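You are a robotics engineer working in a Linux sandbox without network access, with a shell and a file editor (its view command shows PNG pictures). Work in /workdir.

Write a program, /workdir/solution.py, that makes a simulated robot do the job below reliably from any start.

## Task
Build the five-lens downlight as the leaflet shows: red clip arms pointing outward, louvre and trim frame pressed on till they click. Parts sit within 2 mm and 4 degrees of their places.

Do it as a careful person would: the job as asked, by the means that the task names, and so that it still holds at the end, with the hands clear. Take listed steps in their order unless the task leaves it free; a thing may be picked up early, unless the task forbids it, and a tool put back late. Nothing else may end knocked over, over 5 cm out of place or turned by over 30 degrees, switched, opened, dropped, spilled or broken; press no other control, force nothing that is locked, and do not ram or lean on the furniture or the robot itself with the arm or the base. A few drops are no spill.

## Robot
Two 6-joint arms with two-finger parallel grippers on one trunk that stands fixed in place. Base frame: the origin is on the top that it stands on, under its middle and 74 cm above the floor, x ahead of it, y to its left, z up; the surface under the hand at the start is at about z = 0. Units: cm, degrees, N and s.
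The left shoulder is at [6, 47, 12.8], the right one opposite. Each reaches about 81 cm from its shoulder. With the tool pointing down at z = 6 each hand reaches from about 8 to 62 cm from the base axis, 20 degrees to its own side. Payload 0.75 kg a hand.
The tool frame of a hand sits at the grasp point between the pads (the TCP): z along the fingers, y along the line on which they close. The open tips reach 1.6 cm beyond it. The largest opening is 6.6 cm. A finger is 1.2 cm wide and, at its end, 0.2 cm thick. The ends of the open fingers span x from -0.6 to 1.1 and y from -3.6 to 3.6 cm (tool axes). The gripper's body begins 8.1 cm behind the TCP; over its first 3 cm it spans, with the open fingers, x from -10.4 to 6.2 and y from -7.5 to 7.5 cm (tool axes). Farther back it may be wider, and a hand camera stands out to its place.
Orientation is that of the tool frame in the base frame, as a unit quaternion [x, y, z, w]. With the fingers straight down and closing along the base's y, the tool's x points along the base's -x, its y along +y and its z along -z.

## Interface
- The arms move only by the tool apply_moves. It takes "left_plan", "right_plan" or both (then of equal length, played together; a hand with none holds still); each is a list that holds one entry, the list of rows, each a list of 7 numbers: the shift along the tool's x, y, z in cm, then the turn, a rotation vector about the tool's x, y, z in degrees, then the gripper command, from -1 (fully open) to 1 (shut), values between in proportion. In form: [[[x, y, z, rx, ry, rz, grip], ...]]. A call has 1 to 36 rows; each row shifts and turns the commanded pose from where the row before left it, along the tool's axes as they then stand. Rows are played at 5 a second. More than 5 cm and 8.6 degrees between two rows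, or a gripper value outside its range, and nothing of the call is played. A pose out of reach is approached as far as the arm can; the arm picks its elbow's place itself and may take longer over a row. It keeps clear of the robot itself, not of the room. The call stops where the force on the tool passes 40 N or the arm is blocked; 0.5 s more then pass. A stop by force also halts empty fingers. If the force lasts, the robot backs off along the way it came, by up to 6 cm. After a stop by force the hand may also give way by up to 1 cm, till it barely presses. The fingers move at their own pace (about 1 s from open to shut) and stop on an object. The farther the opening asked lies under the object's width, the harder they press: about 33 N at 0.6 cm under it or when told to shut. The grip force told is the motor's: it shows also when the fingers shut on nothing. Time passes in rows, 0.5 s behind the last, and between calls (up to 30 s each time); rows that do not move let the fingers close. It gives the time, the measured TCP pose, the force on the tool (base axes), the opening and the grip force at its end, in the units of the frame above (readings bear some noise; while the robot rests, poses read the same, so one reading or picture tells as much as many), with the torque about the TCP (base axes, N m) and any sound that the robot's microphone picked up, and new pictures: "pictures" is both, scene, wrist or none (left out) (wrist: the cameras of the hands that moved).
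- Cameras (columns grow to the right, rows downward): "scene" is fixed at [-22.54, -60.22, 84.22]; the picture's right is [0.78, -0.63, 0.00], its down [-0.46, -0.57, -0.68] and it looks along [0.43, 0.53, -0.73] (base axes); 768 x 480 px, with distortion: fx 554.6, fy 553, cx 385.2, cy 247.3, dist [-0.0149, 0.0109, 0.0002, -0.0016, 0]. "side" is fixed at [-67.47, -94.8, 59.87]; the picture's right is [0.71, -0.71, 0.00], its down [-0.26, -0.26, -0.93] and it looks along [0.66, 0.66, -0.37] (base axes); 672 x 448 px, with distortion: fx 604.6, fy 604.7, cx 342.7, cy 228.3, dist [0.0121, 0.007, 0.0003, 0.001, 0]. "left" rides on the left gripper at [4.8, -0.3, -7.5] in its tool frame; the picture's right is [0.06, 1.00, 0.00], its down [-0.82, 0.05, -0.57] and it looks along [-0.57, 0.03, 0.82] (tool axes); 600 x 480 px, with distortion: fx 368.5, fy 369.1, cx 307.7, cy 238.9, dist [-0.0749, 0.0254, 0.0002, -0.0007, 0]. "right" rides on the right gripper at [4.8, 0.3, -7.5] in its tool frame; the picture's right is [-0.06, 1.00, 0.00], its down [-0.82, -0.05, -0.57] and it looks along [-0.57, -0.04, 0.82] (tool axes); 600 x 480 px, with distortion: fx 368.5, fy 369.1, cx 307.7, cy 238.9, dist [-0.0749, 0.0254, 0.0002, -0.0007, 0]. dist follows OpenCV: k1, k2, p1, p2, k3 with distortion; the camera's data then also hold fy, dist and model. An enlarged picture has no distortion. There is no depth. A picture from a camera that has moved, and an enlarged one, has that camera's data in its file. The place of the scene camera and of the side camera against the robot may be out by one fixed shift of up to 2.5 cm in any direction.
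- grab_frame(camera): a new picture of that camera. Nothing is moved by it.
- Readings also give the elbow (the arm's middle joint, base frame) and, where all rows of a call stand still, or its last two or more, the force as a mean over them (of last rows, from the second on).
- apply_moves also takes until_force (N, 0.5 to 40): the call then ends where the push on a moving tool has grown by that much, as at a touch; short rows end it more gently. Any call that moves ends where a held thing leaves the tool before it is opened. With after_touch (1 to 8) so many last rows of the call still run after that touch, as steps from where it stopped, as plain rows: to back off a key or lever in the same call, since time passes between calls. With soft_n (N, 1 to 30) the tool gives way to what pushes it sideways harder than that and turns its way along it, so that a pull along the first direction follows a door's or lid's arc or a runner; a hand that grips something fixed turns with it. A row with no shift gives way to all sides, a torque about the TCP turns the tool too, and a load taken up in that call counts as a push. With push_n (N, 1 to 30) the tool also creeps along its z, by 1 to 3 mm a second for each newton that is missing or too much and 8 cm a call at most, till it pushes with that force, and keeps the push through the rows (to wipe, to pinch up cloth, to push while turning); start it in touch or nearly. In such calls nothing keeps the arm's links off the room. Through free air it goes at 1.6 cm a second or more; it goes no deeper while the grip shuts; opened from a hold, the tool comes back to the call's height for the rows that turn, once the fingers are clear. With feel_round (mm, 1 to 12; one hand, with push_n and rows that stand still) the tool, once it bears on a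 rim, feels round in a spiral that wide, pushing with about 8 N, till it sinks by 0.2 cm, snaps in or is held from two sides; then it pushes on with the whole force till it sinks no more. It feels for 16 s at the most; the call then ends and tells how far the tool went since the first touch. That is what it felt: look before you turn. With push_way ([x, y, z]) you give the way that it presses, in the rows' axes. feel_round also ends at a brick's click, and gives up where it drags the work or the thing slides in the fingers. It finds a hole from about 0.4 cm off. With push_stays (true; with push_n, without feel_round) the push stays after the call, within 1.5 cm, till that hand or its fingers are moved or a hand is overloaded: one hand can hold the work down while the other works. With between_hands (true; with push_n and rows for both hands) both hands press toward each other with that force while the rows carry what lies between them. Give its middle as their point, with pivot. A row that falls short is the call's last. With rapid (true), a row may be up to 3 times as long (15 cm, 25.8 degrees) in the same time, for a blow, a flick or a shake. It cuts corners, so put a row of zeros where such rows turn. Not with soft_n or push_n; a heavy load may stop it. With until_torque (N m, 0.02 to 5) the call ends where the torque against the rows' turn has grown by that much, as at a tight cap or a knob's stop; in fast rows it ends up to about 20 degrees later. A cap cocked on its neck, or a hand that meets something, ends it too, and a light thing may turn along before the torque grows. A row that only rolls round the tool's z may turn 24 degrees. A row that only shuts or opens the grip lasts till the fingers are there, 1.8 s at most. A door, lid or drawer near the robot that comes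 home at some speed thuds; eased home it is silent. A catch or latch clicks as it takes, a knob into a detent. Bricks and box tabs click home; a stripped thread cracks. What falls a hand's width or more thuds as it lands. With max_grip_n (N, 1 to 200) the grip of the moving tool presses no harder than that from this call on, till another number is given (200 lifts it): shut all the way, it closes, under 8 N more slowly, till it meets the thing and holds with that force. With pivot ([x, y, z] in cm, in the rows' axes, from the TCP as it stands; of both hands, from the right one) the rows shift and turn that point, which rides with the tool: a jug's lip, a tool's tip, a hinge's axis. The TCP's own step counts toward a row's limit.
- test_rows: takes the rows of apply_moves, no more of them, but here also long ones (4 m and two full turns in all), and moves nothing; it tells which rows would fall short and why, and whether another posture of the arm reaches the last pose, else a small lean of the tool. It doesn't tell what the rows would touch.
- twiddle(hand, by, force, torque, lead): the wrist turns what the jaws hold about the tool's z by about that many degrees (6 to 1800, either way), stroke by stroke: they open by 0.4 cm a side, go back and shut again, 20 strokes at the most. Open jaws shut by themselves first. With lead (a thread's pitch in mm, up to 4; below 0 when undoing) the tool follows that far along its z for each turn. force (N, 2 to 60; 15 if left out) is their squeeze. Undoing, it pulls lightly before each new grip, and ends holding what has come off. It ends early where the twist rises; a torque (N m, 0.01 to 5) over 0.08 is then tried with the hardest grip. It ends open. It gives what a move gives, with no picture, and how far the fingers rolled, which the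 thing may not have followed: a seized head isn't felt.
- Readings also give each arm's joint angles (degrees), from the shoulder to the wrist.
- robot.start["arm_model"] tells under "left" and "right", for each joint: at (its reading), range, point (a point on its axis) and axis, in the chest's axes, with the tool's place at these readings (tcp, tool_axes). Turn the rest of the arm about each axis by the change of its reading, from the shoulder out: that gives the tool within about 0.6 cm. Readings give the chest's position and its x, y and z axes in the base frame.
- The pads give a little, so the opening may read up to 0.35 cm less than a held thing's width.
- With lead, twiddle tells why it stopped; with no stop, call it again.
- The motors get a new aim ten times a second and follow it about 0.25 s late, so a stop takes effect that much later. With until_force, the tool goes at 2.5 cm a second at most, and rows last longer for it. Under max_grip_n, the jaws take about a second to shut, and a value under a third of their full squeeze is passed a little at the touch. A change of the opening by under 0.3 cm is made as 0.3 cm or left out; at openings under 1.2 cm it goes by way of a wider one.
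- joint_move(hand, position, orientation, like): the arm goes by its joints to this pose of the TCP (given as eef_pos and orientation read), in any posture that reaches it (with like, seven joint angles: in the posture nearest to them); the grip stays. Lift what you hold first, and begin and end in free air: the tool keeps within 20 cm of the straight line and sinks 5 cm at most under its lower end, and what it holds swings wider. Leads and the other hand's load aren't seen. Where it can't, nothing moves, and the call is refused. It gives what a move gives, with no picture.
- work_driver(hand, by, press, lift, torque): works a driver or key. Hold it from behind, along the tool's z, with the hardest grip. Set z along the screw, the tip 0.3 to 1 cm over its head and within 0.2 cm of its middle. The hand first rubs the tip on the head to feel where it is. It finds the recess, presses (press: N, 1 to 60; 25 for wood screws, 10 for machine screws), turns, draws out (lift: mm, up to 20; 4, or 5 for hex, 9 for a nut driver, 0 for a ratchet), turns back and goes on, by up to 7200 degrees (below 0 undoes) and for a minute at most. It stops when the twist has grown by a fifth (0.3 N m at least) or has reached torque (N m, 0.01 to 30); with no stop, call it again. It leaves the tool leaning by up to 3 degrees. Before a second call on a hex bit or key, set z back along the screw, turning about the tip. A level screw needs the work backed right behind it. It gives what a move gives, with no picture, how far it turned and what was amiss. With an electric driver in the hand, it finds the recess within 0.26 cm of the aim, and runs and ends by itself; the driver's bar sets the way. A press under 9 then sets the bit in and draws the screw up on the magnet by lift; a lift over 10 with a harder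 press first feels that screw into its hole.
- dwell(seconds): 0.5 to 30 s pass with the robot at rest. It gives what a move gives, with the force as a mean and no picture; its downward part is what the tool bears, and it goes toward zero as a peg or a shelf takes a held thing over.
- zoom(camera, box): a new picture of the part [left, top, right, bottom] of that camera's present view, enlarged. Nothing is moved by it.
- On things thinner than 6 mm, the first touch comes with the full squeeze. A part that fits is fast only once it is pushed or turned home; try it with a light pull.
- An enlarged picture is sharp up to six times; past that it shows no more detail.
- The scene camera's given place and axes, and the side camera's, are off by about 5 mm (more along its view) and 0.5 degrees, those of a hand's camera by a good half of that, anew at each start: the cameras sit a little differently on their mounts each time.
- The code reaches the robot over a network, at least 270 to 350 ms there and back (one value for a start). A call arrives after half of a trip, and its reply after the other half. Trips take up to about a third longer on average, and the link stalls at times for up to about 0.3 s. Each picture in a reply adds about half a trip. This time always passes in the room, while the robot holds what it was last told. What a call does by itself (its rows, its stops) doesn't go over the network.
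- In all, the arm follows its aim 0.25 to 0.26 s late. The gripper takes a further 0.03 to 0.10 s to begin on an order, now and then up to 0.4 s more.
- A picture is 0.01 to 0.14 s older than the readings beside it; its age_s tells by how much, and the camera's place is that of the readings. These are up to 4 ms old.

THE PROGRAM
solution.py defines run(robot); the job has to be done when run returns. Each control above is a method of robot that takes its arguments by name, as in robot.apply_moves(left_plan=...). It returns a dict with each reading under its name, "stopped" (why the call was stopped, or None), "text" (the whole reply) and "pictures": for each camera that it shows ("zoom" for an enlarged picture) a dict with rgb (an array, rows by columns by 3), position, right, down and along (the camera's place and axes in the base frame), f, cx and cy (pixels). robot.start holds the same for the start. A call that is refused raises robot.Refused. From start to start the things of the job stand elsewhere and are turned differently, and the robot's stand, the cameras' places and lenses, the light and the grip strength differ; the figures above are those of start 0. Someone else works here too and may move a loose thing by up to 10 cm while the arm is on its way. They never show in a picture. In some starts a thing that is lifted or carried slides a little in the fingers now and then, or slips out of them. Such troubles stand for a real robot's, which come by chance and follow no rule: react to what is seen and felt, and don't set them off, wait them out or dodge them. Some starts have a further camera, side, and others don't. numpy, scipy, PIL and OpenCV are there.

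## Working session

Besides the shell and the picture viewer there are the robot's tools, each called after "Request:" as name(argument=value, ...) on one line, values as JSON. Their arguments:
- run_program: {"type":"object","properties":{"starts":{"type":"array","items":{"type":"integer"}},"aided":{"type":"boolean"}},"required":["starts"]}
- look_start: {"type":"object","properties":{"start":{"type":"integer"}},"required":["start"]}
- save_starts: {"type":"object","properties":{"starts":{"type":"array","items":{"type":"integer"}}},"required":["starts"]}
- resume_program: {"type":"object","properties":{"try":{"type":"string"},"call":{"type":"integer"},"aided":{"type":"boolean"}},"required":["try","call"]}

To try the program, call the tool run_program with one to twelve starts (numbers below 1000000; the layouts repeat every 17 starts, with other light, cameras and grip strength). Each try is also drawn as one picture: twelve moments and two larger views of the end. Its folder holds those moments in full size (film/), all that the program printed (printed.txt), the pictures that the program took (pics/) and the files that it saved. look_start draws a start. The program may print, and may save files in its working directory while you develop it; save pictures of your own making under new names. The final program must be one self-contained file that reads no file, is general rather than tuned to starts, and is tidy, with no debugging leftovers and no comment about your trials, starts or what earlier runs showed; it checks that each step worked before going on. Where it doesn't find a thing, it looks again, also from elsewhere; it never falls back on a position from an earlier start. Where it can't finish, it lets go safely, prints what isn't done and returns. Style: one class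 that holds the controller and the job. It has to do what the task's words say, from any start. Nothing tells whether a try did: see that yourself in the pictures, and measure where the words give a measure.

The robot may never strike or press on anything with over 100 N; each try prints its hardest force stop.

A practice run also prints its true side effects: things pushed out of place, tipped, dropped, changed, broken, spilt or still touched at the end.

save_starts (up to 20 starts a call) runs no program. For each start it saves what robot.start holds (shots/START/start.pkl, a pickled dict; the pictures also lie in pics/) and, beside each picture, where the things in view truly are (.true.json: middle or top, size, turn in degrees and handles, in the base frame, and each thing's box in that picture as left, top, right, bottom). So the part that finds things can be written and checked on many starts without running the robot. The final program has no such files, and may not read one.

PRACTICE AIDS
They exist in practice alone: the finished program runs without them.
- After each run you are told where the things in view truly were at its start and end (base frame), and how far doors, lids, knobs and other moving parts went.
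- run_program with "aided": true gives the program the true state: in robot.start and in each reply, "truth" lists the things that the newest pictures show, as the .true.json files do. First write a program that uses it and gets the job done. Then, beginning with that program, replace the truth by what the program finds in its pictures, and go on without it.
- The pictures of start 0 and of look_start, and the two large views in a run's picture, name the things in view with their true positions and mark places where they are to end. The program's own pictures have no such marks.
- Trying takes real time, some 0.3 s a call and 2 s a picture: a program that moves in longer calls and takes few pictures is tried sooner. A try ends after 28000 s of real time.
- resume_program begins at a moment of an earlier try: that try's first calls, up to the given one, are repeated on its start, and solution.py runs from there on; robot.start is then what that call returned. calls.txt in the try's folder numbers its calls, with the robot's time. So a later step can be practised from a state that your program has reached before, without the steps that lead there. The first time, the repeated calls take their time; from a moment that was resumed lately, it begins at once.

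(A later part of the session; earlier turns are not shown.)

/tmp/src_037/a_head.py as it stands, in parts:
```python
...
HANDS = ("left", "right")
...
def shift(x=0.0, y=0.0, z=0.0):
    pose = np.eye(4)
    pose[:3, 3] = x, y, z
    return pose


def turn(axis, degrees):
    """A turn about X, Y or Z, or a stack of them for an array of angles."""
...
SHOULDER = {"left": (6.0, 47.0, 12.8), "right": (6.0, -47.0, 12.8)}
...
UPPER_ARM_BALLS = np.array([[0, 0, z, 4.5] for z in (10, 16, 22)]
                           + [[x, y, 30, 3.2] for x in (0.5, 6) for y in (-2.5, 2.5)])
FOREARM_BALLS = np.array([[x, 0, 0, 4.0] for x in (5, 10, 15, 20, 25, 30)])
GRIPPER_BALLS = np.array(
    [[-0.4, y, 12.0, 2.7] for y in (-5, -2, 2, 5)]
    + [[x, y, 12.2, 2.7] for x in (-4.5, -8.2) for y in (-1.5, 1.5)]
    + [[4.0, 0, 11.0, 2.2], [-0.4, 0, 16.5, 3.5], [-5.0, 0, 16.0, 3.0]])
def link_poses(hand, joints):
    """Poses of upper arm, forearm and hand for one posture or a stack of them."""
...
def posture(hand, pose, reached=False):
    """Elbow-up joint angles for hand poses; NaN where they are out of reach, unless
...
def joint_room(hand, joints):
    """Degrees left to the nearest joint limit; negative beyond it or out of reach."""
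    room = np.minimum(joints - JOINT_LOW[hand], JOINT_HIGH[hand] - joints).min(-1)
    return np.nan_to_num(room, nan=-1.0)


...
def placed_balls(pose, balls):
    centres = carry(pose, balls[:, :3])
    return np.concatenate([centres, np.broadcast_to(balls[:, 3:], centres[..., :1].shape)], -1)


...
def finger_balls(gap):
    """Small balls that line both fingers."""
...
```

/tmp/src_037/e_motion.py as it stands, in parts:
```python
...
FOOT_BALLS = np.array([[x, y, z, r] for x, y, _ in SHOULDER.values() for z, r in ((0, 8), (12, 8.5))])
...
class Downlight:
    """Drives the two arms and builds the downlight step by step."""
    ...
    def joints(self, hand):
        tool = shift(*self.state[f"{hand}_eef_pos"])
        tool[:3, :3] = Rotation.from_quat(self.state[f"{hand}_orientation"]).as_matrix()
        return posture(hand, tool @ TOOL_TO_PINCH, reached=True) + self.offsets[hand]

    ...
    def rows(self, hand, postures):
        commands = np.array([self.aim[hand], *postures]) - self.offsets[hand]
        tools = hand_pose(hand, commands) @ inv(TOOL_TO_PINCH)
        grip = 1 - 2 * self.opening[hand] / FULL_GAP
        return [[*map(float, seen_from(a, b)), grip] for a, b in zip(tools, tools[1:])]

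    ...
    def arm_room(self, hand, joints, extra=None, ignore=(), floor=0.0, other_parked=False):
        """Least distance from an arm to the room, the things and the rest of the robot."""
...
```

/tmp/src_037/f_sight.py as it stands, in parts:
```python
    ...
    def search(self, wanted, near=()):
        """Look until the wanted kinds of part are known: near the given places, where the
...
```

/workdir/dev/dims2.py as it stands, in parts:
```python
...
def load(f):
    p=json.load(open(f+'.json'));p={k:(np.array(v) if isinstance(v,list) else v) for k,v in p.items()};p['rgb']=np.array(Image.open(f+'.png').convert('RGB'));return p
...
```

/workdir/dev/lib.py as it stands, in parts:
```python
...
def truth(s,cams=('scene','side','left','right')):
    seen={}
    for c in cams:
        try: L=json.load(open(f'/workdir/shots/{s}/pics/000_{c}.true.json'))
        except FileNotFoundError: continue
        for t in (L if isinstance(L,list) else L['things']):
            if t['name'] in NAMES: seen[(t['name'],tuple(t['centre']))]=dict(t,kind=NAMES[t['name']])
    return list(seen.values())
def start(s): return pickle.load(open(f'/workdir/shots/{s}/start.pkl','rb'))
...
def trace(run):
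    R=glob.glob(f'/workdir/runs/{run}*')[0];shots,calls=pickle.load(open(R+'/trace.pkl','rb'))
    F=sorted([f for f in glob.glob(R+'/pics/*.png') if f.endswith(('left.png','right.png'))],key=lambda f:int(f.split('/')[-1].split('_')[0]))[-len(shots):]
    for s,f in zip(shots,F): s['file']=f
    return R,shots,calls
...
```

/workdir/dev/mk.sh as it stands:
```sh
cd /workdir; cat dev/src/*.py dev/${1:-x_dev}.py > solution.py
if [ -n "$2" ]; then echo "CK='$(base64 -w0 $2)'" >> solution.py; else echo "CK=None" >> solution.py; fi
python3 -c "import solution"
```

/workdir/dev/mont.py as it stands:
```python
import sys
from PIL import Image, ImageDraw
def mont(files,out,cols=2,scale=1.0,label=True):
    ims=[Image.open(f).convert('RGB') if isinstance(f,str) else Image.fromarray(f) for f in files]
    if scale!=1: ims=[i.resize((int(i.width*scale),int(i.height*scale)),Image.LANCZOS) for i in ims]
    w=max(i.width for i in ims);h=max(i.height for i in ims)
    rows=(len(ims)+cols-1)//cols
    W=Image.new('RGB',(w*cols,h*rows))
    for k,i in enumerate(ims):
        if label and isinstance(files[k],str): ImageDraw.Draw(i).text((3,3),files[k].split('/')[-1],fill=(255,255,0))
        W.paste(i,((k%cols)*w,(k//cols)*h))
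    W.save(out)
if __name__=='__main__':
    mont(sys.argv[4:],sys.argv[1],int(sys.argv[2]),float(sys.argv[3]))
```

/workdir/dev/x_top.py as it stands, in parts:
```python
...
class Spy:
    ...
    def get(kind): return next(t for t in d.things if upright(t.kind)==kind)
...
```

```bash
cd /workdir; cat > /tmp/t1.py <<'E'
exec(open('/workdir/dev/lib.py').read())
R,S,C=trace('037_start85')
for n,k,o,aim in C:
    if 128<=n<=138 or 194<=n<=214 and k!='apply_moves' or n in(213,214,273,284,285):
        print(n,k,o.get('right_joint angles'),aim['right'],o.get('right_eef_pos'))
        if k=='test_rows' : print('    ',o['text'][:400])
E
python3 /tmp/t1.py; ls runs | grep -E "start(0|17|34|51|68)$"
```

```text
128 apply_moves [52.4, -28.5, 0.0, 151.6, 31.8, 67.0, 63.4] [ 52.88 -29.21  61.67  34.35  65.72  66.3 ] [6.94, -29.94, 8.26]
129 test_rows None [ 52.88 -29.21  61.67  34.35  65.72  66.3 ] None
     right hand would fall short: row 6 (row 6: the arm would meet the robot's body; short by 1.1 cm and 0.0 degrees; no clear posture reaches the last pose from here; it does with the tool turned by [-12.0, 6.0, 8.0] degrees about the base axes)
130 test_rows None [ 52.88 -29.21  61.67  34.35  65.72  66.3 ] None
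     every row is in reach
131 apply_moves [53.8, -28.4, 0.0, 149.9, 30.9, 68.5, -112.3] [ 52.88 -29.21  61.67  34.35  65.72  66.3 ] [6.81, -29.72, 8.9]
132 apply_moves [53.9, -28.4, 0.0, 149.9, 30.9, 68.5, -112.3] [  54.08  -28.88   59.06   33.35   67.64 -110.25] [6.82, -29.7, 8.91]
133 test_rows None [  54.08  -28.89   59.02   33.39   67.57 -111.46] None
     every row is in reach
134 apply_moves [66.3, -17.1, 0.0, 153.8, 37.2, 52.4, -113.4] [  54.08  -28.89   59.02   33.39   67.57 -111.46] [3.9, -27.94, 3.88]
135 apply_moves [65.5, -17.3, 0.0, 153.2, 37.0, 53.2, -113.4] [  65.93  -18.1    63.93   39.48   51.86 -112.52] [4.19, -27.72, 4.21]
136 apply_moves [64.8, -17.7, 0.0, 153.2, 36.9, 53.7, -113.4] [  64.69  -18.51   62.49   39.33   52.54 -112.23] [4.38, -27.76, 4.34]
137 apply_moves [64.8, -17.7, 0.0, 153.1, 36.9, 53.7, -113.4] [  64.23  -18.7    62.52   39.22   52.81 -111.92] [4.39, -27.74, 4.36]
138 apply_moves [67.1, -15.0, 0.0, 154.5, 39.3, 49.5, -114.8] [  64.23  -18.7    62.52   39.22   52.81 -111.92] [3.72, -27.65, 3.01]
194 test_rows None [  55.68  -28.1    58.     31.97   67.87 -111.76] None
     every row is in reach
213 apply_moves [69.3, -12.4, 0.0, 155.1, 42.6, 46.0, -117.0] [  69.46  -12.84   64.35   45.57   44.93 -118.1 ] [3.09, -27.14, 2.08]
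214 apply_moves [69.6, -12.4, 0.0, 155.4, 42.7, 45.8, -116.3] [  69.35  -12.95   65.42   45.51   45.09 -117.89] [2.96, -27.24, 1.98]
273 test_rows None [  48.33  -14.26   64.12   52.67   68.51 -137.31] None
     every row is in reach
284 apply_moves [69.9, 1.4, 0.0, 157.6, 75.7, 52.2, -150.0] [  70.28    0.54   67.98   78.26   51.02 -150.94] [-2.1, -24.64, 1.8]
285 apply_moves [69.9, 1.6, 0.0, 157.5, 75.9, 52.3, -150.3] [  71.35    1.74   66.91   78.84   50.47 -151.16] [-2.13, -24.57, 1.82]
002_start0
003_start0
004_start0
005_start0
008_start17
009_start17
010_start17
011_start17
012_start0
029_start34
032_start68
```

```bash
cd /workdir; ls runs | head -80 | tr '\n' ' '; ls dev; for r in runs/*_start2; do echo == $r; head -c 2500 $r/printed.txt; done
```

```text
002_start0 003_start0 004_start0 005_start0 006_start9 007_start9 008_start17 009_start17 010_start17 011_start17 012_start0 012_start2 013_start2 014_start2 015_start24 015_start25 015_start30 015_start31 016_start24 016_start30 016_start31 017_start24 018_start11 019_start11 020_start11 021_start11 022_start11 023_start11 024_start18 024_start22 024_start25 024_start30 025_start18 025_start21 025_start22 025_start30 026_start18 026_start26 026_start27 026_start29 026_start30 026_start31 027_start18 028_start18 029_start34 029_start37 029_start40 029_start41 029_start42 029_start45 029_start48 029_start49 029_start50 030_start11 030_start41 030_start42 030_start50 030_start52 030_start54 030_start55 030_start56 031_start2 032_start57 032_start60 032_start61 032_start63 032_start64 032_start65 032_start66 032_start68 033_start69 033_start71 033_start72 033_start73 033_start74 033_start75 033_start76 033_start77 033_start78 033_start79 an1.py
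an2.py
an3.py
an4.py
an5.py
an6.py
base0.py
dims.py
dims2.py
dims3.py
dims4.py
dims5.py
dims6.py
lib.py
mk.sh
mont.py
ortho.py
plot.py
src
sub.py
t_a.py
t_b.py
t_c.py
t_cal.py
t_cast.py
t_find.py
t_hold.py
t_insp.py
t_kin.py
t_leaf.py
t_lens.py
t_lower.py
t_map.py
t_model.py
t_place.py
t_plan.py
t_small.py
t_spot.py
vis0.py
x_dev.py
x_flip.py
x_mast.py
x_survey.py
x_sync.py
x_top.py
== runs/012_start2
park left True 2.3
park right True 4.6
left (38, 33) 79 True 7.7 [-22.47   1.71  -8.01  -6.39 112.3  -23.83] [-0.08  0.2  -0.07  0.53  0.14 -0.31] None
left (34, 8) 56 True 11.4 [-52.55  33.6  -55.71 -15.05 122.14 -59.7 ] [ 0.2   0.07 -0.26  0.83 -0.32  0.11] None
left (8, 8) 58 False 11.4 [-52.55  33.6  -55.71 -15.05 122.14 -59.7 ] [ 0.2   0.07 -0.26  0.83 -0.32  0.11] None
left (12, 28) 30 True 21.8 [-61.39  -5.2    4.47  -9.38 121.54 -19.98] [ 0.33 -0.27 -0.3   0.82 -0.75  0.57] None
right (38, 33) 82 True 28.5 [ 22.24   1.35  -7.4    6.47 111.77  23.81] [-0.1  -0.3  -0.18 -0.34 -0.09  0.05] None
right (34, 8) 56 True 32.1 [ 52.64  32.79 -54.03  14.44 121.28  59.43] [ 0.17 -0.21 -0.42 -1.07 -0.67 -0.19] None
right (8, 8) 66 False 32.1 [ 52.64  32.79 -54.03  14.44 121.28  59.43] [ 0.17 -0.21 -0.42 -1.07 -0.67 -0.19] None
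right (12, 28) 85 True 43.5 [ 73.46 -25.83  19.43  -1.65 113.77  -1.44] [ 0.14  0.1  -0.17 -0.71 -1.06 -0.36] None
== runs/013_start2
[-4.79 15.65  1.  ] 1.0 left hand would fall short: row 7, 8, 9, 10, 11, 12, 13, 14, 15, 16, 17, 18, 19, 20, 21, 22, 23, 24, 25, 26, 27, 28, 29 (row 7: the arm would meet the robot's body; short by 0.6 cm and 1.0 degrees; no
[16.7  13.74 28.  ] 2.0 every row is in reach
[-10.54  21.1    1.  ] 2.0 left hand would fall short: row 5, 6, 7, 8, 9, 10, 11, 12, 13, 14, 15, 16, 17, 18, 19, 20, 21, 22, 23, 24, 25, 26, 27, 28, 29 (row 5: the arm would meet the robot's body; short by 0.4 cm and 1.0 degre
[ 5.2 15.3 16. ] 2.0 left hand would fall short: row 8, 9, 10, 11, 12, 13, 14, 15, 16, 17, 18, 19, 20, 21, 22, 23, 24, 25, 26, 27, 28, 29 (row 8: the arm would meet the robot's body; short by 0.3 cm and 2.0 degrees; no cl
[-14.65   7.86   1.  ] -2.7 left hand would fall short: row 6, 7, 8, 9, 10, 11, 12, 13, 14, 15, 16, 17, 18, 19, 20, 21, 22, 23, 24, 25, 26, 27, 28, 29 (row 6: the arm would meet the robot's body; short by 1.0 cm and 1.0 degrees;
[ 5.81 17.58 28.  ] 2.0 left hand would fall short: row 12, 13, 14, 15, 16, 17, 18, 19, 20, 21, 22, 23, 24, 25, 26, 27, 28, 29 (row 12: the arm would meet the robot's body; short by 0.5 cm and 2.0 degrees; no clear posture r
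[12.56  7.28 28.  ] 2.0 left hand would fall short: row 10, 11, 12, 13, 14, 15, 16, 17, 18, 19, 20, 21, 22, 23, 24, 25, 26, 27, 28, 29 (row 10: the arm would meet the robot's body; short by 0.7 cm and 2.0 degrees; no clear p
== runs/014_start2
1 -75 50 bad waist [68.0, 73.0] | row 6: the arm would meet the robot's body; short by 0.6 cm and 3.0 degrees; another posture of the arm reaches the last pose) n=5
1 -60 45 bad waist [76.0, 129.0] | row 13: the arm would meet the robot's body; short by 0.3 cm and 1.0 degrees; no clear posture reaches the last pose from here; it does with the tool  n=24
1 -45 40 bad waist [77.0, 129.0] | row 14: the arm would meet the robot's body; short by 0.5 cm and 1.0 degrees; no clear posture reaches the last pose from here) n=23
1 -30 30 bad waist [77.0, 129.0] | row 14: the arm would meet the robot's body; short by 0.5 cm and 1.0 degrees; no clear posture reaches the last pose from here) n=23
1 -15 20 bad waist [77.0, 129.0] | row 14: the arm would meet the robot's body; short by 0.4 cm and 1.0 degrees; no clear posture reaches the last pose from here) n=23
1 0 10 bad waist [77.0, 129.0] | row 14: the arm would meet the robot's body; short by 0.4 cm and 1.0 degrees; no clear posture reaches the last pose from here) n=23
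1 15 -10 bad waist [77.0, 129.0] | row 14: the arm would meet the robot's body; short by 0.4 cm and 1.0 degrees; no clear posture reaches the last pose from here) n=23
1 30 -40 bad waist [77.0, 129.0] | row 14: the arm would meet the robot's body; short by 0.5 cm and 1.0 degrees; no clear posture reaches the last pose from here) n=23
1 45 -75 bad waist [77.0, 129.0] | row 14: the arm would meet the robot's body; short by 0.7 cm and 1.0 degrees; no clear posture reaches the last pose from here) n=23
1 60 -80 bad waist [77.0, 129.0] | row 14: the arm would meet the robot's body; short by 0.4 cm and 0.0 degrees; no clear posture reaches the last pose from here) n=23
-1 -75 50 bad waist [-68.0, -74.0] | row 6: the arm would meet the robot's body; short by 1.5 cm and 6.0 degrees; another posture of the arm reaches the last pose) n=6
-1 -30 30 bad waist [-68.0, -129.0] | row 6: the arm would meet the robot's body; short by 1.6 cm and 3.0 degrees; no clear posture reaches the last pose from here) n=31
-1 15 -10 bad waist [-68.0, -129.0] | row 6: the arm would meet the robot's body; short by 2.5 cm and 3.0 degrees; no clear posture reaches the last pose from here) n=31
-1 60 -80 bad waist [-68.0, -129.0] | row 6: the arm would meet the robot's body; short by 3.3 cm and 3.0 degrees; no clear posture reaches the last pose from here) n=31
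jm [ 122.2   -9.8   28.8    0.    71.  -177.8] REFUSED it found no way there; nothing moved
jm [ 146.7  -26.8   37.7    0.  == runs/031_start2
outward right (array([-66. ,  -3.8,   9.5,  -0.1,  85.5,   0.3]), "(row 24: the arm would meet the robot's body; short by 0.4 cm and 1.0 degrees; no clear posture reaches the last pose from here; it does with the tool turned by [-5.0, 14")
flip 40 160 right (array([-12.3, -43. , -14.8,  65.1,  87.3,   0.2]), "(row 11: the arm can't take that pose from this posture; short by 1.5 cm and 2.0 degrees; no clear posture reaches the last pose from here)")
flip 40 -160 right (array([-12.3, -43. , -14.8, -65.3,  87.3,   0.2]), "(row 11: the arm can't take that pose from this posture; short by 1.1 cm and 1.0 degrees; no clear posture reaches the last pose from here)")
flip 58 160 right (array([-12.3, -43. , -14.8,  65.1,  87.3,   0.2]), "(row 11: the arm can't take that pose from this posture; short by 1.5 cm and 2.0 degrees; no clear posture reaches the last pose from here)")
flip 62 160 right (array([-12.3, -43. , -14.8,  65.1,  87.3,   0.2]), "(row 11: the arm can't take that pose from this posture; short by 1.5 cm and 2.0 degrees; no clear posture reaches the last pose from here)")
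flip 62 -160 right (array([-12.3, -43. , -14.8, -65.3,  87.3,   0.2]), "(row 11: the arm can't take that pose from this posture; short by 1.1 cm and 1.0 degrees; no clear posture reaches the last pose from here)")
flip 64 160 right (array([-12.3, -43. , -14.8,  65.1,  87.3,   0.2]), "(row 11: the arm can't take that pose from this posture; short by 1.5 cm and 2.0 degrees; no clear posture reaches the last pose from here)")
outward left (array([ 66. , -13.9,   4.9,   0.2, 100. ,  -4.1]), "(row 24: the arm would meet the robot's body; short by 0.5 cm and 1.0 degrees; no clear posture reaches the last pose from here; it does with the tool turned by [4.0, 15.")
flip 40 160 left (array([  8.5, -45.8, -15.4,  59.4,  96.3,  -2.6]), "(row 10: the arm can't take that pose from this posture; short by 5.3 cm and 8.0 degrees; no clear posture reaches the last pose from here)")
flip 40 -160 left (array([  24.9,  -87.2,  -41.9, -136.3,   91.5,   -0.6]), "(row 23: the arm would meet the robot's body; short by 1.4 cm and 2.0 degrees; no clear posture reaches the last pose from here)")
flip 58 160 left (array([  8.5, -45.8, -15.4,  59.4,  96.3,  -2.6]), "(row 10: the arm can't take that pose from this posture; short by 5.3 cm and 8.0 degrees; no clear posture reaches the last pose from here)")
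flip 62 160 left (array([  8.5, -45.8, -15.4,  59.4,  96.3,  -2.6]), "(row 10: the arm can't take that pose f
```

```bash
cd /workdir; python3 - <<'E'
exec(open('/workdir/dev/lib.py').read())
D=start(2)
for h in HANDS:
    m=D['arm_model'][h]
    print(h)
    for j in (m['joints'] if 'joints' in m else m): print('  ',j)
for t in truth(2): print(t['kind'],t['centre'],t.get('turn'),{k:v for k,v in t.items() if k not in('kind','centre','name','box')})
E
```

```text
left
   at
   range
   point
   axis
   slides
   tcp
   tool_axes
right
   at
   range
   point
   axis
   slides
   tcp
   tool_axes
body [15.1, 2.0, 1.4] None {'size': [16.2, 3.4, 2.8], 'yaw': -94.0, 'tilt': 0, 'foot_top_z': [0.0, 2.8]}
board [16.5, 24.2, 1.7] None {'size': [13.6, 2.6, 0.3], 'yaw': -90.0, 'tilt': 0, 'foot_top_z': [1.5, 1.8]}
carrier [18.3, -16.0, 0.7] None {'size': [13.7, 2.7, 1.3], 'yaw': 61.0, 'tilt': 0, 'foot_top_z': [0.0, 1.3]}
lens [18.1, 36.0, 0.9] None {'size': [2.4, 2.4, 1.6], 'yaw': -165.0, 'tilt': 58, 'foot_top_z': [-0.9, 2.7]}
lens [29.3, 19.0, 0.8] None {'size': [2.4, 2.4, 1.6], 'yaw': 142.0, 'tilt': 0, 'foot_top_z': [0.0, 1.6]}
lens [35.6, 30.4, 0.8] None {'size': [2.4, 2.4, 1.6], 'yaw': 46.0, 'tilt': 0, 'foot_top_z': [0.0, 1.6]}
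lens [7.5, 0.8, 0.8] None {'size': [2.4, 2.4, 1.6], 'yaw': 128.0, 'tilt': 0, 'foot_top_z': [0.0, 1.6]}
lens [-9.4, 3.7, 0.8] None {'size': [2.4, 2.4, 1.6], 'yaw': 120.0, 'tilt': 0, 'foot_top_z': [0.0, 1.6]}
clip [21.7, -4.7, 0.3] None {'size': [4.0, 1.7, 2.7], 'yaw': 12.0, 'tilt': 31, 'foot_top_z': [-1.9, 2.5]}
clip [31.1, 1.1, 0.3] None {'size': [4.0, 1.7, 2.7], 'yaw': -15.0, 'tilt': 31, 'foot_top_z': [-1.9, 2.5]}
louvre [-9.7, -12.5, 1.3] None {'size': [14.4, 3.4, 2.6], 'yaw': -121.0, 'tilt': 0, 'foot_top_z': [0.0, 2.6]}
trim [34.6, -28.9, 0.6] None {'size': [16.3, 5.4, 1.2], 'yaw': 27.0, 'tilt': 0, 'foot_top_z': [0.0, 1.2]}
kit [16.5, 24.2, 1.0] None {'size': [22.0, 17.0, 1.9], 'yaw': -90.0, 'tilt': 0, 'foot_top_z': [0.0, 1.9]}
```

```bash
cd /workdir; tail -n +14 runs/014_start2/printed.txt | cut -c1-260; echo; tail -n +11 runs/031_start2/printed.txt | cut -c1-300; python3 - <<'E'
exec(open('/workdir/dev/lib.py').read())
D=start(2)
for h in HANDS:
    m=D['arm_model'][h]
    for k in m: print(h,k,m[k])
E
cat dev/x_flip.py; ls shots/2/pics
```

```text
-1 60 -80 bad waist [-68.0, -129.0] | row 6: the arm would meet the robot's body; short by 3.3 cm and 3.0 degrees; no clear posture reaches the last pose from here) n=31
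jm [ 122.2   -9.8   28.8    0.    71.  -177.8] REFUSED it found no way there; nothing moved
jm [ 146.7  -26.8   37.7    0.    79.1 -153.3] REFUSED it found no way there; nothing moved
jm [180.  -22.1  34.1   0.   78.  180. ] REFUSED it found no way there; nothing moved
jm [ 96.8 -20.   38.3   0.   71.7 156.8] REFUSED it found no way there; nothing moved
jm [114.4   6.5  13.6   0.   69.9 174.4] REFUSED it found no way there; nothing moved

flip 58 160 left (array([  8.5, -45.8, -15.4,  59.4,  96.3,  -2.6]), "(row 10: the arm can't take that pose from this posture; short by 5.3 cm and 8.0 degrees; no clear posture reaches the last pose from here)")
flip 62 160 left (array([  8.5, -45.8, -15.4,  59.4,  96.3,  -2.6]), "(row 10: the arm can't take that pose from this posture; short by 5.3 cm and 8.0 degrees; no clear posture reaches the last pose from here)")
flip 62 -160 left (array([  24.9,  -87.2,  -41.9, -136.3,   91.5,   -0.6]), "(row 23: the arm would meet the robot's body; short by 1.4 cm and 2.0 degrees; no clear posture reaches the last pose from here)")
flip 64 160 left (array([  8.5, -45.8, -15.4,  59.4,  96.3,  -2.6]), "(row 10: the arm can't take that pose from this posture; short by 5.3 cm and 8.0 degrees; no clear posture reaches the last pose from here)")
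left at [4.06, -13.79, 0.0, 94.76, -0.12, 100.11, 3.94]
left range [[-175.0, 175.0], [-104.0, 70.0], [0.0, 0.0], [2.0, 178.0], [-175.0, 175.0], [-105.0, 126.0], [-175.0, 175.0]]
left point [[6.0, 47.0, -4.8], [6.0, 47.0, 0.0], [6.0, 47.0, 0.0], [4.64, 47.1, 30.56], [24.34, 45.7, 33.7], [34.19, 45.0, 35.27], [33.99, 45.04, 24.79]]
left axis [[0.0, 0.0, -1.0], [0.0707, 0.9975, 0.0], [0.0, 0.0, 0.0], [0.0707, 0.9975, 0.0], [-0.9851, 0.0699, -0.1569], [0.0704, 0.9975, 0.002], [0.0188, -0.0033, 0.9998]]
left slides [False, False, False, False, False, False, False]
left tcp [33.82, 45.07, 15.3]
left tool_axes [[-0.9998, 0.0008, 0.018], [0.0009, 1.0, 0.0033], [-0.018, 0.0033, -0.9998]]
right at [-0.03, -3.68, 0.0, 99.33, -0.07, 85.53, 0.22]
right range [[-175.0, 175.0], [-104.0, 70.0], [0.0, 0.0], [2.0, 178.0], [-175.0, 175.0], [-105.0, 126.0], [-175.0, 175.0]]
right point [[6.0, -47.0, -4.8], [6.0, -47.0, 0.0], [6.0, -47.0, 0.0], [10.01, -47.0, 30.32], [29.92, -47.01, 28.36], [39.87, -47.02, 27.37], [39.66, -47.03, 16.9]]
right axis [[0.0, 0.0, 1.0], [0.0006, 1.0, 0.0], [0.0, 0.0, 0.0], [0.0006, 1.0, 0.0], [0.9952, -0.0006, -0.0983], [0.0004, 1.0, -0.0013], [-0.0205, -0.0013, -0.9998]]
right slides [False, False, False, False, False, False, False]
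right tcp [39.47, -47.04, 7.4]
right tool_axes [[-0.9998, 0.005, 0.0197], [0.005, 1.0, -0.0014], [-0.0197, -0.0013, -0.9998]]

np.set_printoptions(precision=1,suppress=True,linewidth=190)
def run(robot):
    d=Downlight(robot)
    def test(h,Q,tag):
        rows=d.rows(h,Q)
        try: t=robot.test_rows(**{h+'_plan':[rows]})['text']
        except robot.Refused as e: t='REFUSED '+str(e)
        m=re.search(r'\(row (\d+):.*',t,re.S)
        print(tag,h,(Q[int(m.group(1))-1],m.group(0)[:170]) if m else t[:100])
    for h,s in (('right',-1),('left',1)):
        q=d.joints(h)
        Q=[np.r_[s*w,q[1:]] for w in (15,30,45)+tuple(np.arange(52,72,0.7))]
        test(h,Q,'outward')
        for w,r in ((40,160),(40,-160),(58,160),(62,160),(62,-160),(64,160)):
            end=np.array([s*w,-100,-60,r,110,0.])
            mid=np.array([s*30,-100,-50,r,90,0.])
            Q=list(np.linspace(q,mid,28)[1:])+list(np.linspace(mid,end,9)[1:])
            test(h,Q,f'flip {w} {r}')
000_left.json
000_left.png
000_left.true.json
000_right.json
000_right.png
000_right.true.json
000_scene.json
000_scene.png
000_scene.true.json
000_side.json
000_side.png
000_side.true.json
```

View /workdir/shots/2/pics/000_scene.png

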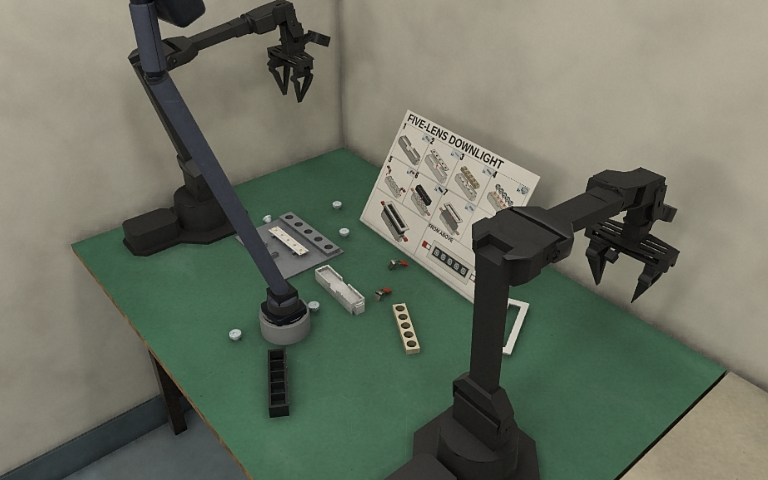

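```bash
cd /workdir; cat > dev/x_fold.py <<'E'

import pickle
def run(robot):
    d=Downlight(robot);rng=np.random.default_rng(1);out=[]
    for h,N in (('right',520),('left',130)):
        q0=d.joints(h);s=-np.sign(SHOULDER[h][1]);n=0
        while n<N:
            a=np.radians(rng.uniform(-20,130))*s;r=rng.uniform(10,30)
            P=shift(SHOULDER[h][0]+r*np.cos(a),SHOULDER[h][1]+r*np.sin(a),rng.uniform(0.5,12))
            b=rng.uniform(0,360);P=P@turn(Z,b)@turn(Y,rng.uniform(0,55))@turn(Z,rng.uniform(0,360))
            q=posture(h,P)
            if joint_room(h,q)<0 or q[2]<45: continue
            if d.arm_room(h,q[None])[0]<-2.5: continue
            mid=q0+(q-q0)*0.6
            Q=np.vstack([np.linspace(q0,mid,13)[1:],np.linspace(mid,q,25)[1:]])
            try: t=robot.test_rows(**{h+'_plan':[d.rows(h,Q)]})['text']
            except robot.Refused as e: t='REFUSED '+str(e)
            out.append((h,Q,t));n+=1
    pickle.dump(out,open('fold.pkl','wb'));print(len(out),sum('fall short' in t for _,_,t in out))
E
sh dev/mk.sh x_fold
```

```text
(no output)
```

Request:
run_program(starts=[85], aided=true)

```text
start 85: the program ran to its end; ended at 256 s after 650 calls; force stops 0; side effects: none; picture: runs/038_start85/film.png
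truly, at the start (base frame, cm): narrow downlight body middle [19.3, -1.9, 1.4], turned -176.0 degrees; wide led board middle [21.5, 24.2, 1.7], turned -90.0 degrees; lens carrier middle [-2.5, -23.9, 0.7], turned 152.0 degrees; cone lens middle [33.3, 24.7, 0.8], turned -153.0 degrees; cone lens middle [7.9, 21.8, 0.8], turned -21.0 degrees; cone lens middle [14.9, 16.2, 1.4], turned 179.0 degrees; cone lens middle [9.2, 16.6, 0.8], turned -97.0 degrees; cone lens middle [35.4, -5.0, 0.8], turned -3.0 degrees; spring clip middle [31.1, 44.5, 0.3], turned 49.0 degrees; spring clip middle [30.6, 14.2, 1.1], turned 173.0 degrees; glare louvre middle [9.2, -9.7, 1.3], turned -2.0 degrees; trim frame middle [25.9, -16.0, 0.6], turned -78.0 degrees; leaflet middle [51.2, -1.3, 13.3], turned -92.0 degrees; kitting board middle [21.5, 24.2, 1.0], turned -90.0 degrees
truly, at the end (base frame, cm): narrow downlight body middle [19.3, -1.9, 1.4], turned -176.0 degrees; wide led board middle [21.5, 24.2, 1.7], turned -90.0 degrees; lens carrier middle [-2.5, -23.9, 0.7], turned 152.0 degrees; cone lens middle [33.3, 24.7, 0.8], turned -153.0 degrees; cone lens middle [7.9, 21.8, 0.8], turned -21.0 degrees; cone lens middle [14.9, 16.2, 1.4], turned 179.0 degrees; cone lens middle [9.2, 16.6, 0.8], turned -97.0 degrees; cone lens middle [35.4, -5.0, 0.8], turned -3.0 degrees; spring clip middle [31.1, 44.5, 0.3], turned 49.0 degrees; spring clip middle [30.6, 14.2, 1.1], turned 173.0 degrees; glare louvre middle [9.2, -9.7, 1.3], turned -2.0 degrees; trim frame middle [25.9, -16.0, 0.6], turned -78.0 degrees; leaflet middle [51.2, -1.3, 13.3], turned -92.0 degrees; kitting board middle [21.5, 24.2, 1.0], turned -90.0 degrees
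650 105
```

```bash
cd /workdir; cat > /tmp/t2.py <<'E'
exec(open('/workdir/dev/lib.py').read())
out=pickle.load(open('runs/038_start85/fold.pkl','rb'))
d=Downlight(SimpleNamespace(start=start(0)))
import collections
why=collections.Counter();B=[];F=[]
for h,Q,t in out:
    m=re.search(r'\(row (\d+): ([^;]*)',t)
    if m:
        why[m.group(2)]+=1;i=int(m.group(1))-1
        if 'body' in m.group(2): B.append((h,Q[i],Q[i-1],i))
        F+= [(h,q) for q in Q[:max(i-1,0)][-8:]]
    elif 'REFUSED' in t: why['ref']+=1
    else: F+=[(h,q) for q in Q[-8:]]
print(why,len(F))
def feats(h,q):
    up,fo,ha=link_poses(h,q)
    U=placed_balls(up,UPPER_ARM_BALLS[:3]);Fo=placed_balls(fo,FOREARM_BALLS);G=placed_balls(ha,GRIPPER_BALLS);Fi=placed_balls(ha,finger_balls(6.6))
    dist=lambda a,b:(norm(a[:,None,:3]-b[:,:3],axis=-1)-a[:,None,3]-b[:,3]).min()
    ft=FOOT_BALLS
    return np.array([dist(G,U),dist(Fo[-2:],U),dist(G,ft),dist(Fo,ft),dist(Fi,ft),dist(G,Fo[:4]),d.arm_room(h,q[None],floor=-9)[0]])
for h,q,p,i in sorted(B,key=lambda b:-feats(b[0],b[1])[-1]): print(h[0],i,q,feats(h,q))
for q in ([67.1,-15,64.5,39.3,49.5,-114.8],[69.6,-12.4,65.4,42.7,45.8,-116.3]): print(feats('right',np.array(q)))
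pickle.dump((B,F),open('/tmp/fold.pkl','wb'))
E
python3 /tmp/t2.py
```

```text
Counter({"the arm would meet the robot's body": 105}) 5200
r 33 [ 26.26   0.66  43.97 -15.28  94.54 -11.92] [11.39 15.64  8.07 13.91  2.62  3.4   8.07]
l 31 [-48.37  14.87  42.61   5.1   83.76  76.74] [11.95 16.07  7.84 14.12  3.49  4.23  7.84]
l 29 [ -31.82    1.18   46.78    0.98   79.04 -118.22] [11.62 14.69  6.61 13.01  4.34  4.46  5.77]
r 30 [ 45.07  -5.04  48.26 -16.93  83.9  136.27] [10.65 14.19  5.67 12.56  3.33  2.92  5.67]
r 32 [ 28.76   8.54  47.52 -17.45  83.68 162.49] [ 8.37 14.44  5.53 12.66  3.1   1.81  5.53]
r 35 [  44.19    4.71   49.52  -11.63   76.7  -101.86] [10.84 13.75  5.53 12.01  3.68  4.73  5.53]
l 32 [-57.37  -1.    52.12   7.94  70.99  36.92] [12.31 12.85  5.33 11.16  2.78  5.15  5.33]
r 32 [  48.76   -6.18   48.95   12.94   85.53 -134.81] [ 9.96 13.95  5.31 12.33  2.1   2.83  5.31]
r 35 [-32.12 -14.78  49.99  16.97  86.03  -4.14] [10.01 13.59  5.15 12.04  3.35  4.08  5.15]
r 34 [ 52.16  -3.48  50.47 -23.19  82.27 152.61] [ 8.93 13.42  5.05 11.77  3.76  2.31  5.05]
r 34 [ -8.64   4.31  49.2   10.12  78.46 115.61] [10.66 13.86  5.02 12.13  3.95  4.6   5.02]
r 32 [-8.98  5.19 51.23 21.82 77.65 29.09] [11.78 13.16  4.92 11.41  3.14  4.7   4.92]
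r 35 [ 11.06 -13.82  50.93 -11.56  84.53 -11.59] [10.02 13.27  4.82 11.71  2.19  4.19  4.82]
l 26 [ -67.92   -3.76   47.1    18.52   89.91 -138.7 ] [10.46 14.58  6.   12.95  2.5   2.14  4.66]
r 34 [ 27.48 -15.15  50.81  -0.26  83.29 131.87] [ 8.52 13.31  4.57 11.76  1.9   3.23  4.57]
r 32 [ 14.14 -17.61  54.01  -7.47  73.11 -39.61] [11.13 12.19  4.22 10.66  2.48  5.01  4.22]
r 32 [ 40.29 -18.98  51.83   0.87  78.4  107.96] [ 9.55 12.95  4.14 11.43  2.    4.61  4.14]
r 32 [   1.37    3.34   51.91   21.72   77.69 -137.69] [10.53 12.93  4.09 11.19  2.99  3.49  4.09]
r 33 [  18.1   -24.92   52.93    9.87   79.25 -133.81] [ 9.03 12.57  3.92 11.09  1.91  3.53  3.92]
l 31 [-52.65   6.04  53.49 -25.7   76.54 -29.31] [11.16 12.38  3.8  10.61  2.92  4.77  3.8 ]
r 32 [  60.02   -5.63   52.88   -2.4    70.78 -129.26] [ 9.52 12.59  3.45 10.95  3.84  4.61  3.45]
r 32 [  41.47  -24.75   53.39    6.93   76.8  -112.67] [ 9.23 12.41  3.34 10.93  1.67  4.72  3.34]
r 33 [ 26.36 -14.99  54.01   7.22  71.49  65.21] [ 9.96 12.19  3.29 10.64  2.35  5.11  3.29]
r 34 [ 35.94 -12.67  57.36 -12.39  69.84  60.92] [10.2  11.01  3.28  9.43  2.08  5.22  3.28]
r 32 [ 17.97 -20.42  54.84  -6.73  75.25  72.34] [ 9.21 11.9   3.15 10.39  1.21  4.85  3.15]
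r 32 [ 67.88  -9.03  54.5  -12.67  70.06 120.33] [10.17 12.02  3.1  10.41  2.92  5.14  3.1 ]
r 33 [ 23.28  -6.03  54.58 -16.27  70.12 122.84] [10.23 11.99  3.07 10.36  3.09  5.    3.07]
r 32 [12.09 -9.4  57.62 30.25 69.95 19.89] [11.58 10.92  3.03  9.28  3.21  5.23  3.03]
r 35 [ 41.86 -25.89  57.16  -5.47  68.45 -44.43] [10.58 11.08  2.99  9.62  1.91  5.32  2.99]
r 31 [ 57.37 -19.74  54.84  -6.54  70.94 113.43] [ 9.69 11.9   2.92 10.39  2.36  5.13  2.92]
r 31 [ 6.46 -3.99 72.01 83.37 55.97 42.  ] [11.85  5.73  2.89  2.96  8.43  6.06  2.89]
r 35 [ 31.87 -15.1   59.15  28.36  72.51   5.23] [10.26 10.38  2.84  8.68  2.25  5.06  2.84]
r 31 [ 54.41 -23.86  55.17   0.17  71.44 101.14] [ 9.25 11.78  2.67 10.3   1.95  5.1   2.67]
r 35 [ 31.56 -19.66  73.2  120.37  15.12  73.9 ] [12.59  5.3   2.52  2.58 13.09  7.5   2.52]
r 34 [ 67.66 -30.76  56.95  19.86  83.89  -2.4 ] [ 8.13 11.16  2.34  9.72  0.71  4.24  2.34]
r 33 [ 16.   -21.6   62.4   -0.38  53.82 -45.47] [11.61  9.21  2.33  7.33  2.67  6.18  2.33]
r 32 [  38.22  -21.57   59.07   -0.87   58.82 -115.93] [10.69 10.4   2.32  8.78  3.44  5.88  2.32]
l 32 [ -31.11    1.91   51.67  -21.31   85.88 -157.93] [ 6.09 13.01  2.29 11.29  3.18  1.69  2.29]
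r 31 [  60.98  -30.88   56.56   19.04   81.18 -150.12] [ 6.79 11.29  2.24  9.85  0.72  2.53  2.24]
r 34 [  1.28 -22.67  59.42  -1.67  60.09 122.24] [10.38 10.28  2.15  8.64  3.1   5.8   2.15]
r 35 [  49.55  -22.28   59.35    5.2    59.91 -131.99] [ 9.58 10.31  2.02  8.67  3.46  5.48  2.02]
r 34 [ -1.68 -22.21  53.94  -1.43  79.73 153.44] [ 6.   12.22  1.98 10.72  2.65  2.57  1.98]
r 32 [ 35.46 -18.79  57.74  11.7   63.87  69.55] [ 9.86 10.88  1.95  9.34  2.68  5.6   1.95]
r 34 [ 74.37 -14.53  69.62 -47.55  52.01  19.06] [11.48  6.6   1.93  4.12  4.3   6.28  1.93]
r 32 [ 36.78 -22.03  61.89  -5.84  54.35 129.15] [10.19  9.4   1.72  7.56  3.29  6.08  1.72]
r 35 [43.27 -8.48 63.62 38.78 55.49 28.48] [11.7   8.78  1.63  6.66  4.03  6.09  1.63]
r 33 [ 16.07 -21.5   62.58   1.85  50.11 114.18] [11.13  9.15  1.61  7.25  3.67  6.34  1.61]
r 31 [ 12.44 -24.83  57.93  -4.25  67.48 -87.98] [ 8.89 10.81  1.45  9.31  1.45  5.36  1.45]
r 34 [ -21.82  -22.56   61.25   14.85   55.78 -145.67] [9.18 9.63 1.39 7.84 3.93 5.37 1.39]
r 35 [  44.28  -26.25   72.36   43.01   28.06 -146.73] [11.76  5.61  1.25  3.04  5.86  7.21  1.25]
r 33 [ 49.45 -24.44  59.75 -21.74  65.28 -61.5 ] [ 9.32 10.16  1.14  8.51  2.38  5.51  1.14]
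l 35 [-16.54 -27.39  64.94   2.22  48.41  48.58] [11.52  8.3   1.51  6.28  2.62  6.45  1.1 ]
r 31 [ 58.87 -20.53  68.09  53.92  31.   108.45] [11.6   7.16  1.08  4.84 10.5   7.12  1.08]
r 35 [-11.99 -24.64  64.25   5.38  51.   115.84] [10.68  8.55  0.98  6.55  2.93  6.3   0.98]
l 35 [-32.36 -16.22  57.39  23.66  76.59  63.17] [ 8.22 11.    1.55  9.46  1.22  4.76  0.96]
r 34 [ 60.04 -26.44  62.55   4.74  55.37  58.67] [10.34  9.16  0.95  7.31  1.87  6.09  0.95]
r 33 [  23.72  -11.32   67.13   53.46   58.25 -153.42] [10.98  7.51  0.92  5.16  4.68  4.9   0.92]
r 32 [  58.93  -41.63   60.37   11.18   73.2  -140.64] [6.73 9.94 0.88 8.37 0.17 3.81 0.88]
r 35 [ 33.86 -30.25  56.26   4.03  82.61 159.76] [ 4.41 11.4   0.85  9.96  1.95  2.02  0.85]
r 33 [-40.07  -2.58  54.61  15.02  76.85 160.77] [ 5.81 11.98  0.82 10.31  2.63  2.66  0.82]
l 34 [-22.39 -14.03  76.56 109.06  29.9  110.96] [11.09  4.08  1.53  0.76  9.97  7.16  0.76]
r 34 [ 21.23 -17.42  64.64  34.37  53.7   53.69] [10.51  8.41  0.69  6.31  3.68  6.18  0.69]
r 33 [ 46.06 -34.8   77.2  -67.8   20.51 -12.35] [11.28  3.84  1.3   0.68  6.4   7.41  0.68]
r 32 [  52.12  -33.23   59.02   16.96   78.55 -106.77] [ 7.   10.42  0.67  8.9  -0.87  4.6   0.67]
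l 29 [-47.2  -14.04  54.05  11.26  73.89 110.85] [10.07 12.18  3.4  10.62  3.2   4.93  0.62]
r 35 [ -30.    -20.6    60.15   19.7    61.66 -161.12] [ 7.53 10.02  0.54  8.3   4.    4.37  0.54]
r 32 [ -15.06  -21.44   62.69   32.99   67.84 -111.45] [8.41 9.11 0.54 7.21 1.53 5.33 0.54]
r 32 [  51.51  -37.54   59.34   13.53   76.8  -103.73] [ 7.05 10.31  0.5   8.79 -0.93  4.72  0.5 ]
r 34 [ 62.02 -29.75  60.57  13.39  67.03  81.6 ] [8.27 9.87 0.39 8.2  0.83 5.39 0.39]
r 33 [ 24.8  -27.61  71.08 -36.9   49.84  12.38] [10.84  6.07  0.36  3.61  2.96  6.38  0.36]
r 35 [-20.33 -31.55  70.98  43.04  44.56  18.35] [11.42  6.11  0.3   3.68  3.52  6.63  0.3 ]
r 35 [ 30.97 -31.1   64.07 -22.16  65.8    6.47] [9.18 8.61 0.1  6.68 1.68 5.49 0.1 ]
r 32 [  4.85 -29.81  74.82  55.28  54.61 -84.33] [9.87 4.71 0.08 1.86 3.9  6.12 0.08]
r 33 [ 58.48 -33.39  60.36 -23.3   82.43  43.25] [7.75 9.95 0.08 8.32 2.43 4.34 0.08]
r 33 [ 15.09  -1.57  63.88  36.21  70.91 -55.86] [9.86 8.68 0.04 6.47 3.63 5.15 0.04]
r 34 [  0.21 -42.8   60.75  -0.81  74.8   16.51] [8.03 9.81 0.03 8.21 0.96 4.9  0.03]
l 35 [ 12.67 -41.66  60.14   0.52  75.63  85.55] [ 6.79 10.02 -0.01  8.47 -1.56  4.82 -0.01]
l 33 [-27.4  -22.65  72.25 -59.78  46.71  15.68] [11.38  5.64  2.21  3.06  5.24  6.53 -0.02]
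r 34 [ 18.51 -14.67  60.2   29.96  84.47  42.27] [ 6.95 10.   -0.08  8.22 -0.55  4.19 -0.08]
r 35 [ 66.88 -33.61  63.    -5.23  60.06  79.28] [ 8.82  9.   -0.12  7.17  0.64  5.82 -0.12]
r 35 [ 53.62 -38.05  78.8   51.93  29.86 -70.14] [10.1   3.26  0.34 -0.12  5.22  7.17 -0.12]
r 35 [ 26.8  -39.93  75.53 -45.82  40.99  -3.13] [10.29  4.45 -0.33  1.6   2.95  6.78 -0.33]
r 33 [ 64.43 -36.79  68.81 -10.86  52.1   47.56] [10.54  6.9  -0.34  4.66  1.06  6.27 -0.34]
r 35 [ 69.02 -32.82  58.63   8.62  80.17 153.03] [ 3.97 10.56 -0.45  9.07  2.06  2.53 -0.45]
r 34 [-37.89 -38.48  67.08  30.69  62.14  18.53] [10.1   7.52 -0.58  5.43  0.51  5.72 -0.58]
l 32 [ 20.44 -47.31  63.79  -7.38  70.17  38.31] [ 8.7   8.71 -0.69  6.91 -0.05  5.21 -0.69]
r 34 [  53.48  -54.02   63.85   26.78   92.43 -100.8 ] [ 4.15  8.69 -0.72  6.91 -2.47  3.53 -0.72]
r 35 [ 26.48 -47.77  68.79   6.09  55.62 -51.97] [ 9.35  6.9  -0.72  4.73 -0.33  6.08 -0.72]
r 34 [ -4.26 -45.52  63.59  -4.71  61.78 -82.5 ] [ 8.13  8.78 -0.83  6.98  0.4   5.72 -0.83]
l 29 [-30.97 -24.48  57.13  -7.66  66.85 -97.74] [ 9.48 11.09  2.24  9.62  2.39  5.4  -1.01]
r 34 [  12.62  -34.16   71.72   39.56   47.06 -150.55] [ 9.62  5.84 -1.09  3.38  2.73  6.06 -1.09]
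r 35 [ -9.38 -31.18  67.61  25.76  52.64  56.73] [ 9.48  7.33 -1.2   5.15  1.71  6.24 -1.2 ]
r 34 [ -14.35  -29.15   68.09   16.42   43.41 -154.59] [ 9.06  7.16 -1.27  4.92  4.06  6.31 -1.27]
r 34 [ -6.88 -54.33  65.08   7.03  72.92 115.66] [ 6.63  8.25 -1.31  6.37 -1.79  4.99 -1.31]
r 35 [-11.04 -34.47  67.74  -0.11  56.81 -23.2 ] [ 9.74  7.28 -1.32  5.11  0.86  6.02 -1.32]
l 34 [-22.9  -33.76  58.38 -16.47  80.72 140.83] [ 7.03 10.65  1.09  9.18 -0.62  3.01 -1.33]
l 29 [-47.99 -19.89  55.76   2.25  69.74 128.08] [ 8.87 11.58  2.41 10.07  3.19  4.76 -1.61]
r 35 [-18.31 -43.5   69.52  10.26  46.55  66.59] [ 9.62  6.64 -1.68  4.39  1.16  6.53 -1.68]
r 35 [ 53.14 -21.3   81.49  80.28  52.46 -75.06] [ 8.93  2.29 -0.52 -1.72  5.94  6.24 -1.72]
r 35 [ -2.56 -47.4   72.   -21.5   42.51  99.94] [ 9.79  5.74 -1.72  3.33  1.67  6.7  -1.72]
r 35 [ -7.61 -24.56  70.64  59.2   50.23 122.75] [ 8.72  6.23 -1.73  3.77  8.74  6.34 -1.73]
r 35 [ 46.59 -48.71  67.04   0.36  55.31  79.83] [ 8.4   7.54 -1.8   5.49  0.03  6.09 -1.8 ]
r 35 [ 32.48 -43.71  61.52   1.05  75.81 166.66] [ 3.34  9.53 -1.91  7.88  1.71  2.65 -1.91]
r 35 [-23.63 -43.85  76.09  35.79  36.5   64.9 ] [10.18  4.24 -1.94  1.34  2.61  6.95 -1.94]
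r 35 [ 47.73 -36.64  74.93  -3.72  39.63  12.03] [ 9.98  4.67 -2.09  1.88  2.96  6.84 -2.09]
[11.42  8.46  2.03  6.35  4.87  6.37  2.03]
[11.98  8.13  2.35  5.93  5.51  6.55  2.35]
```

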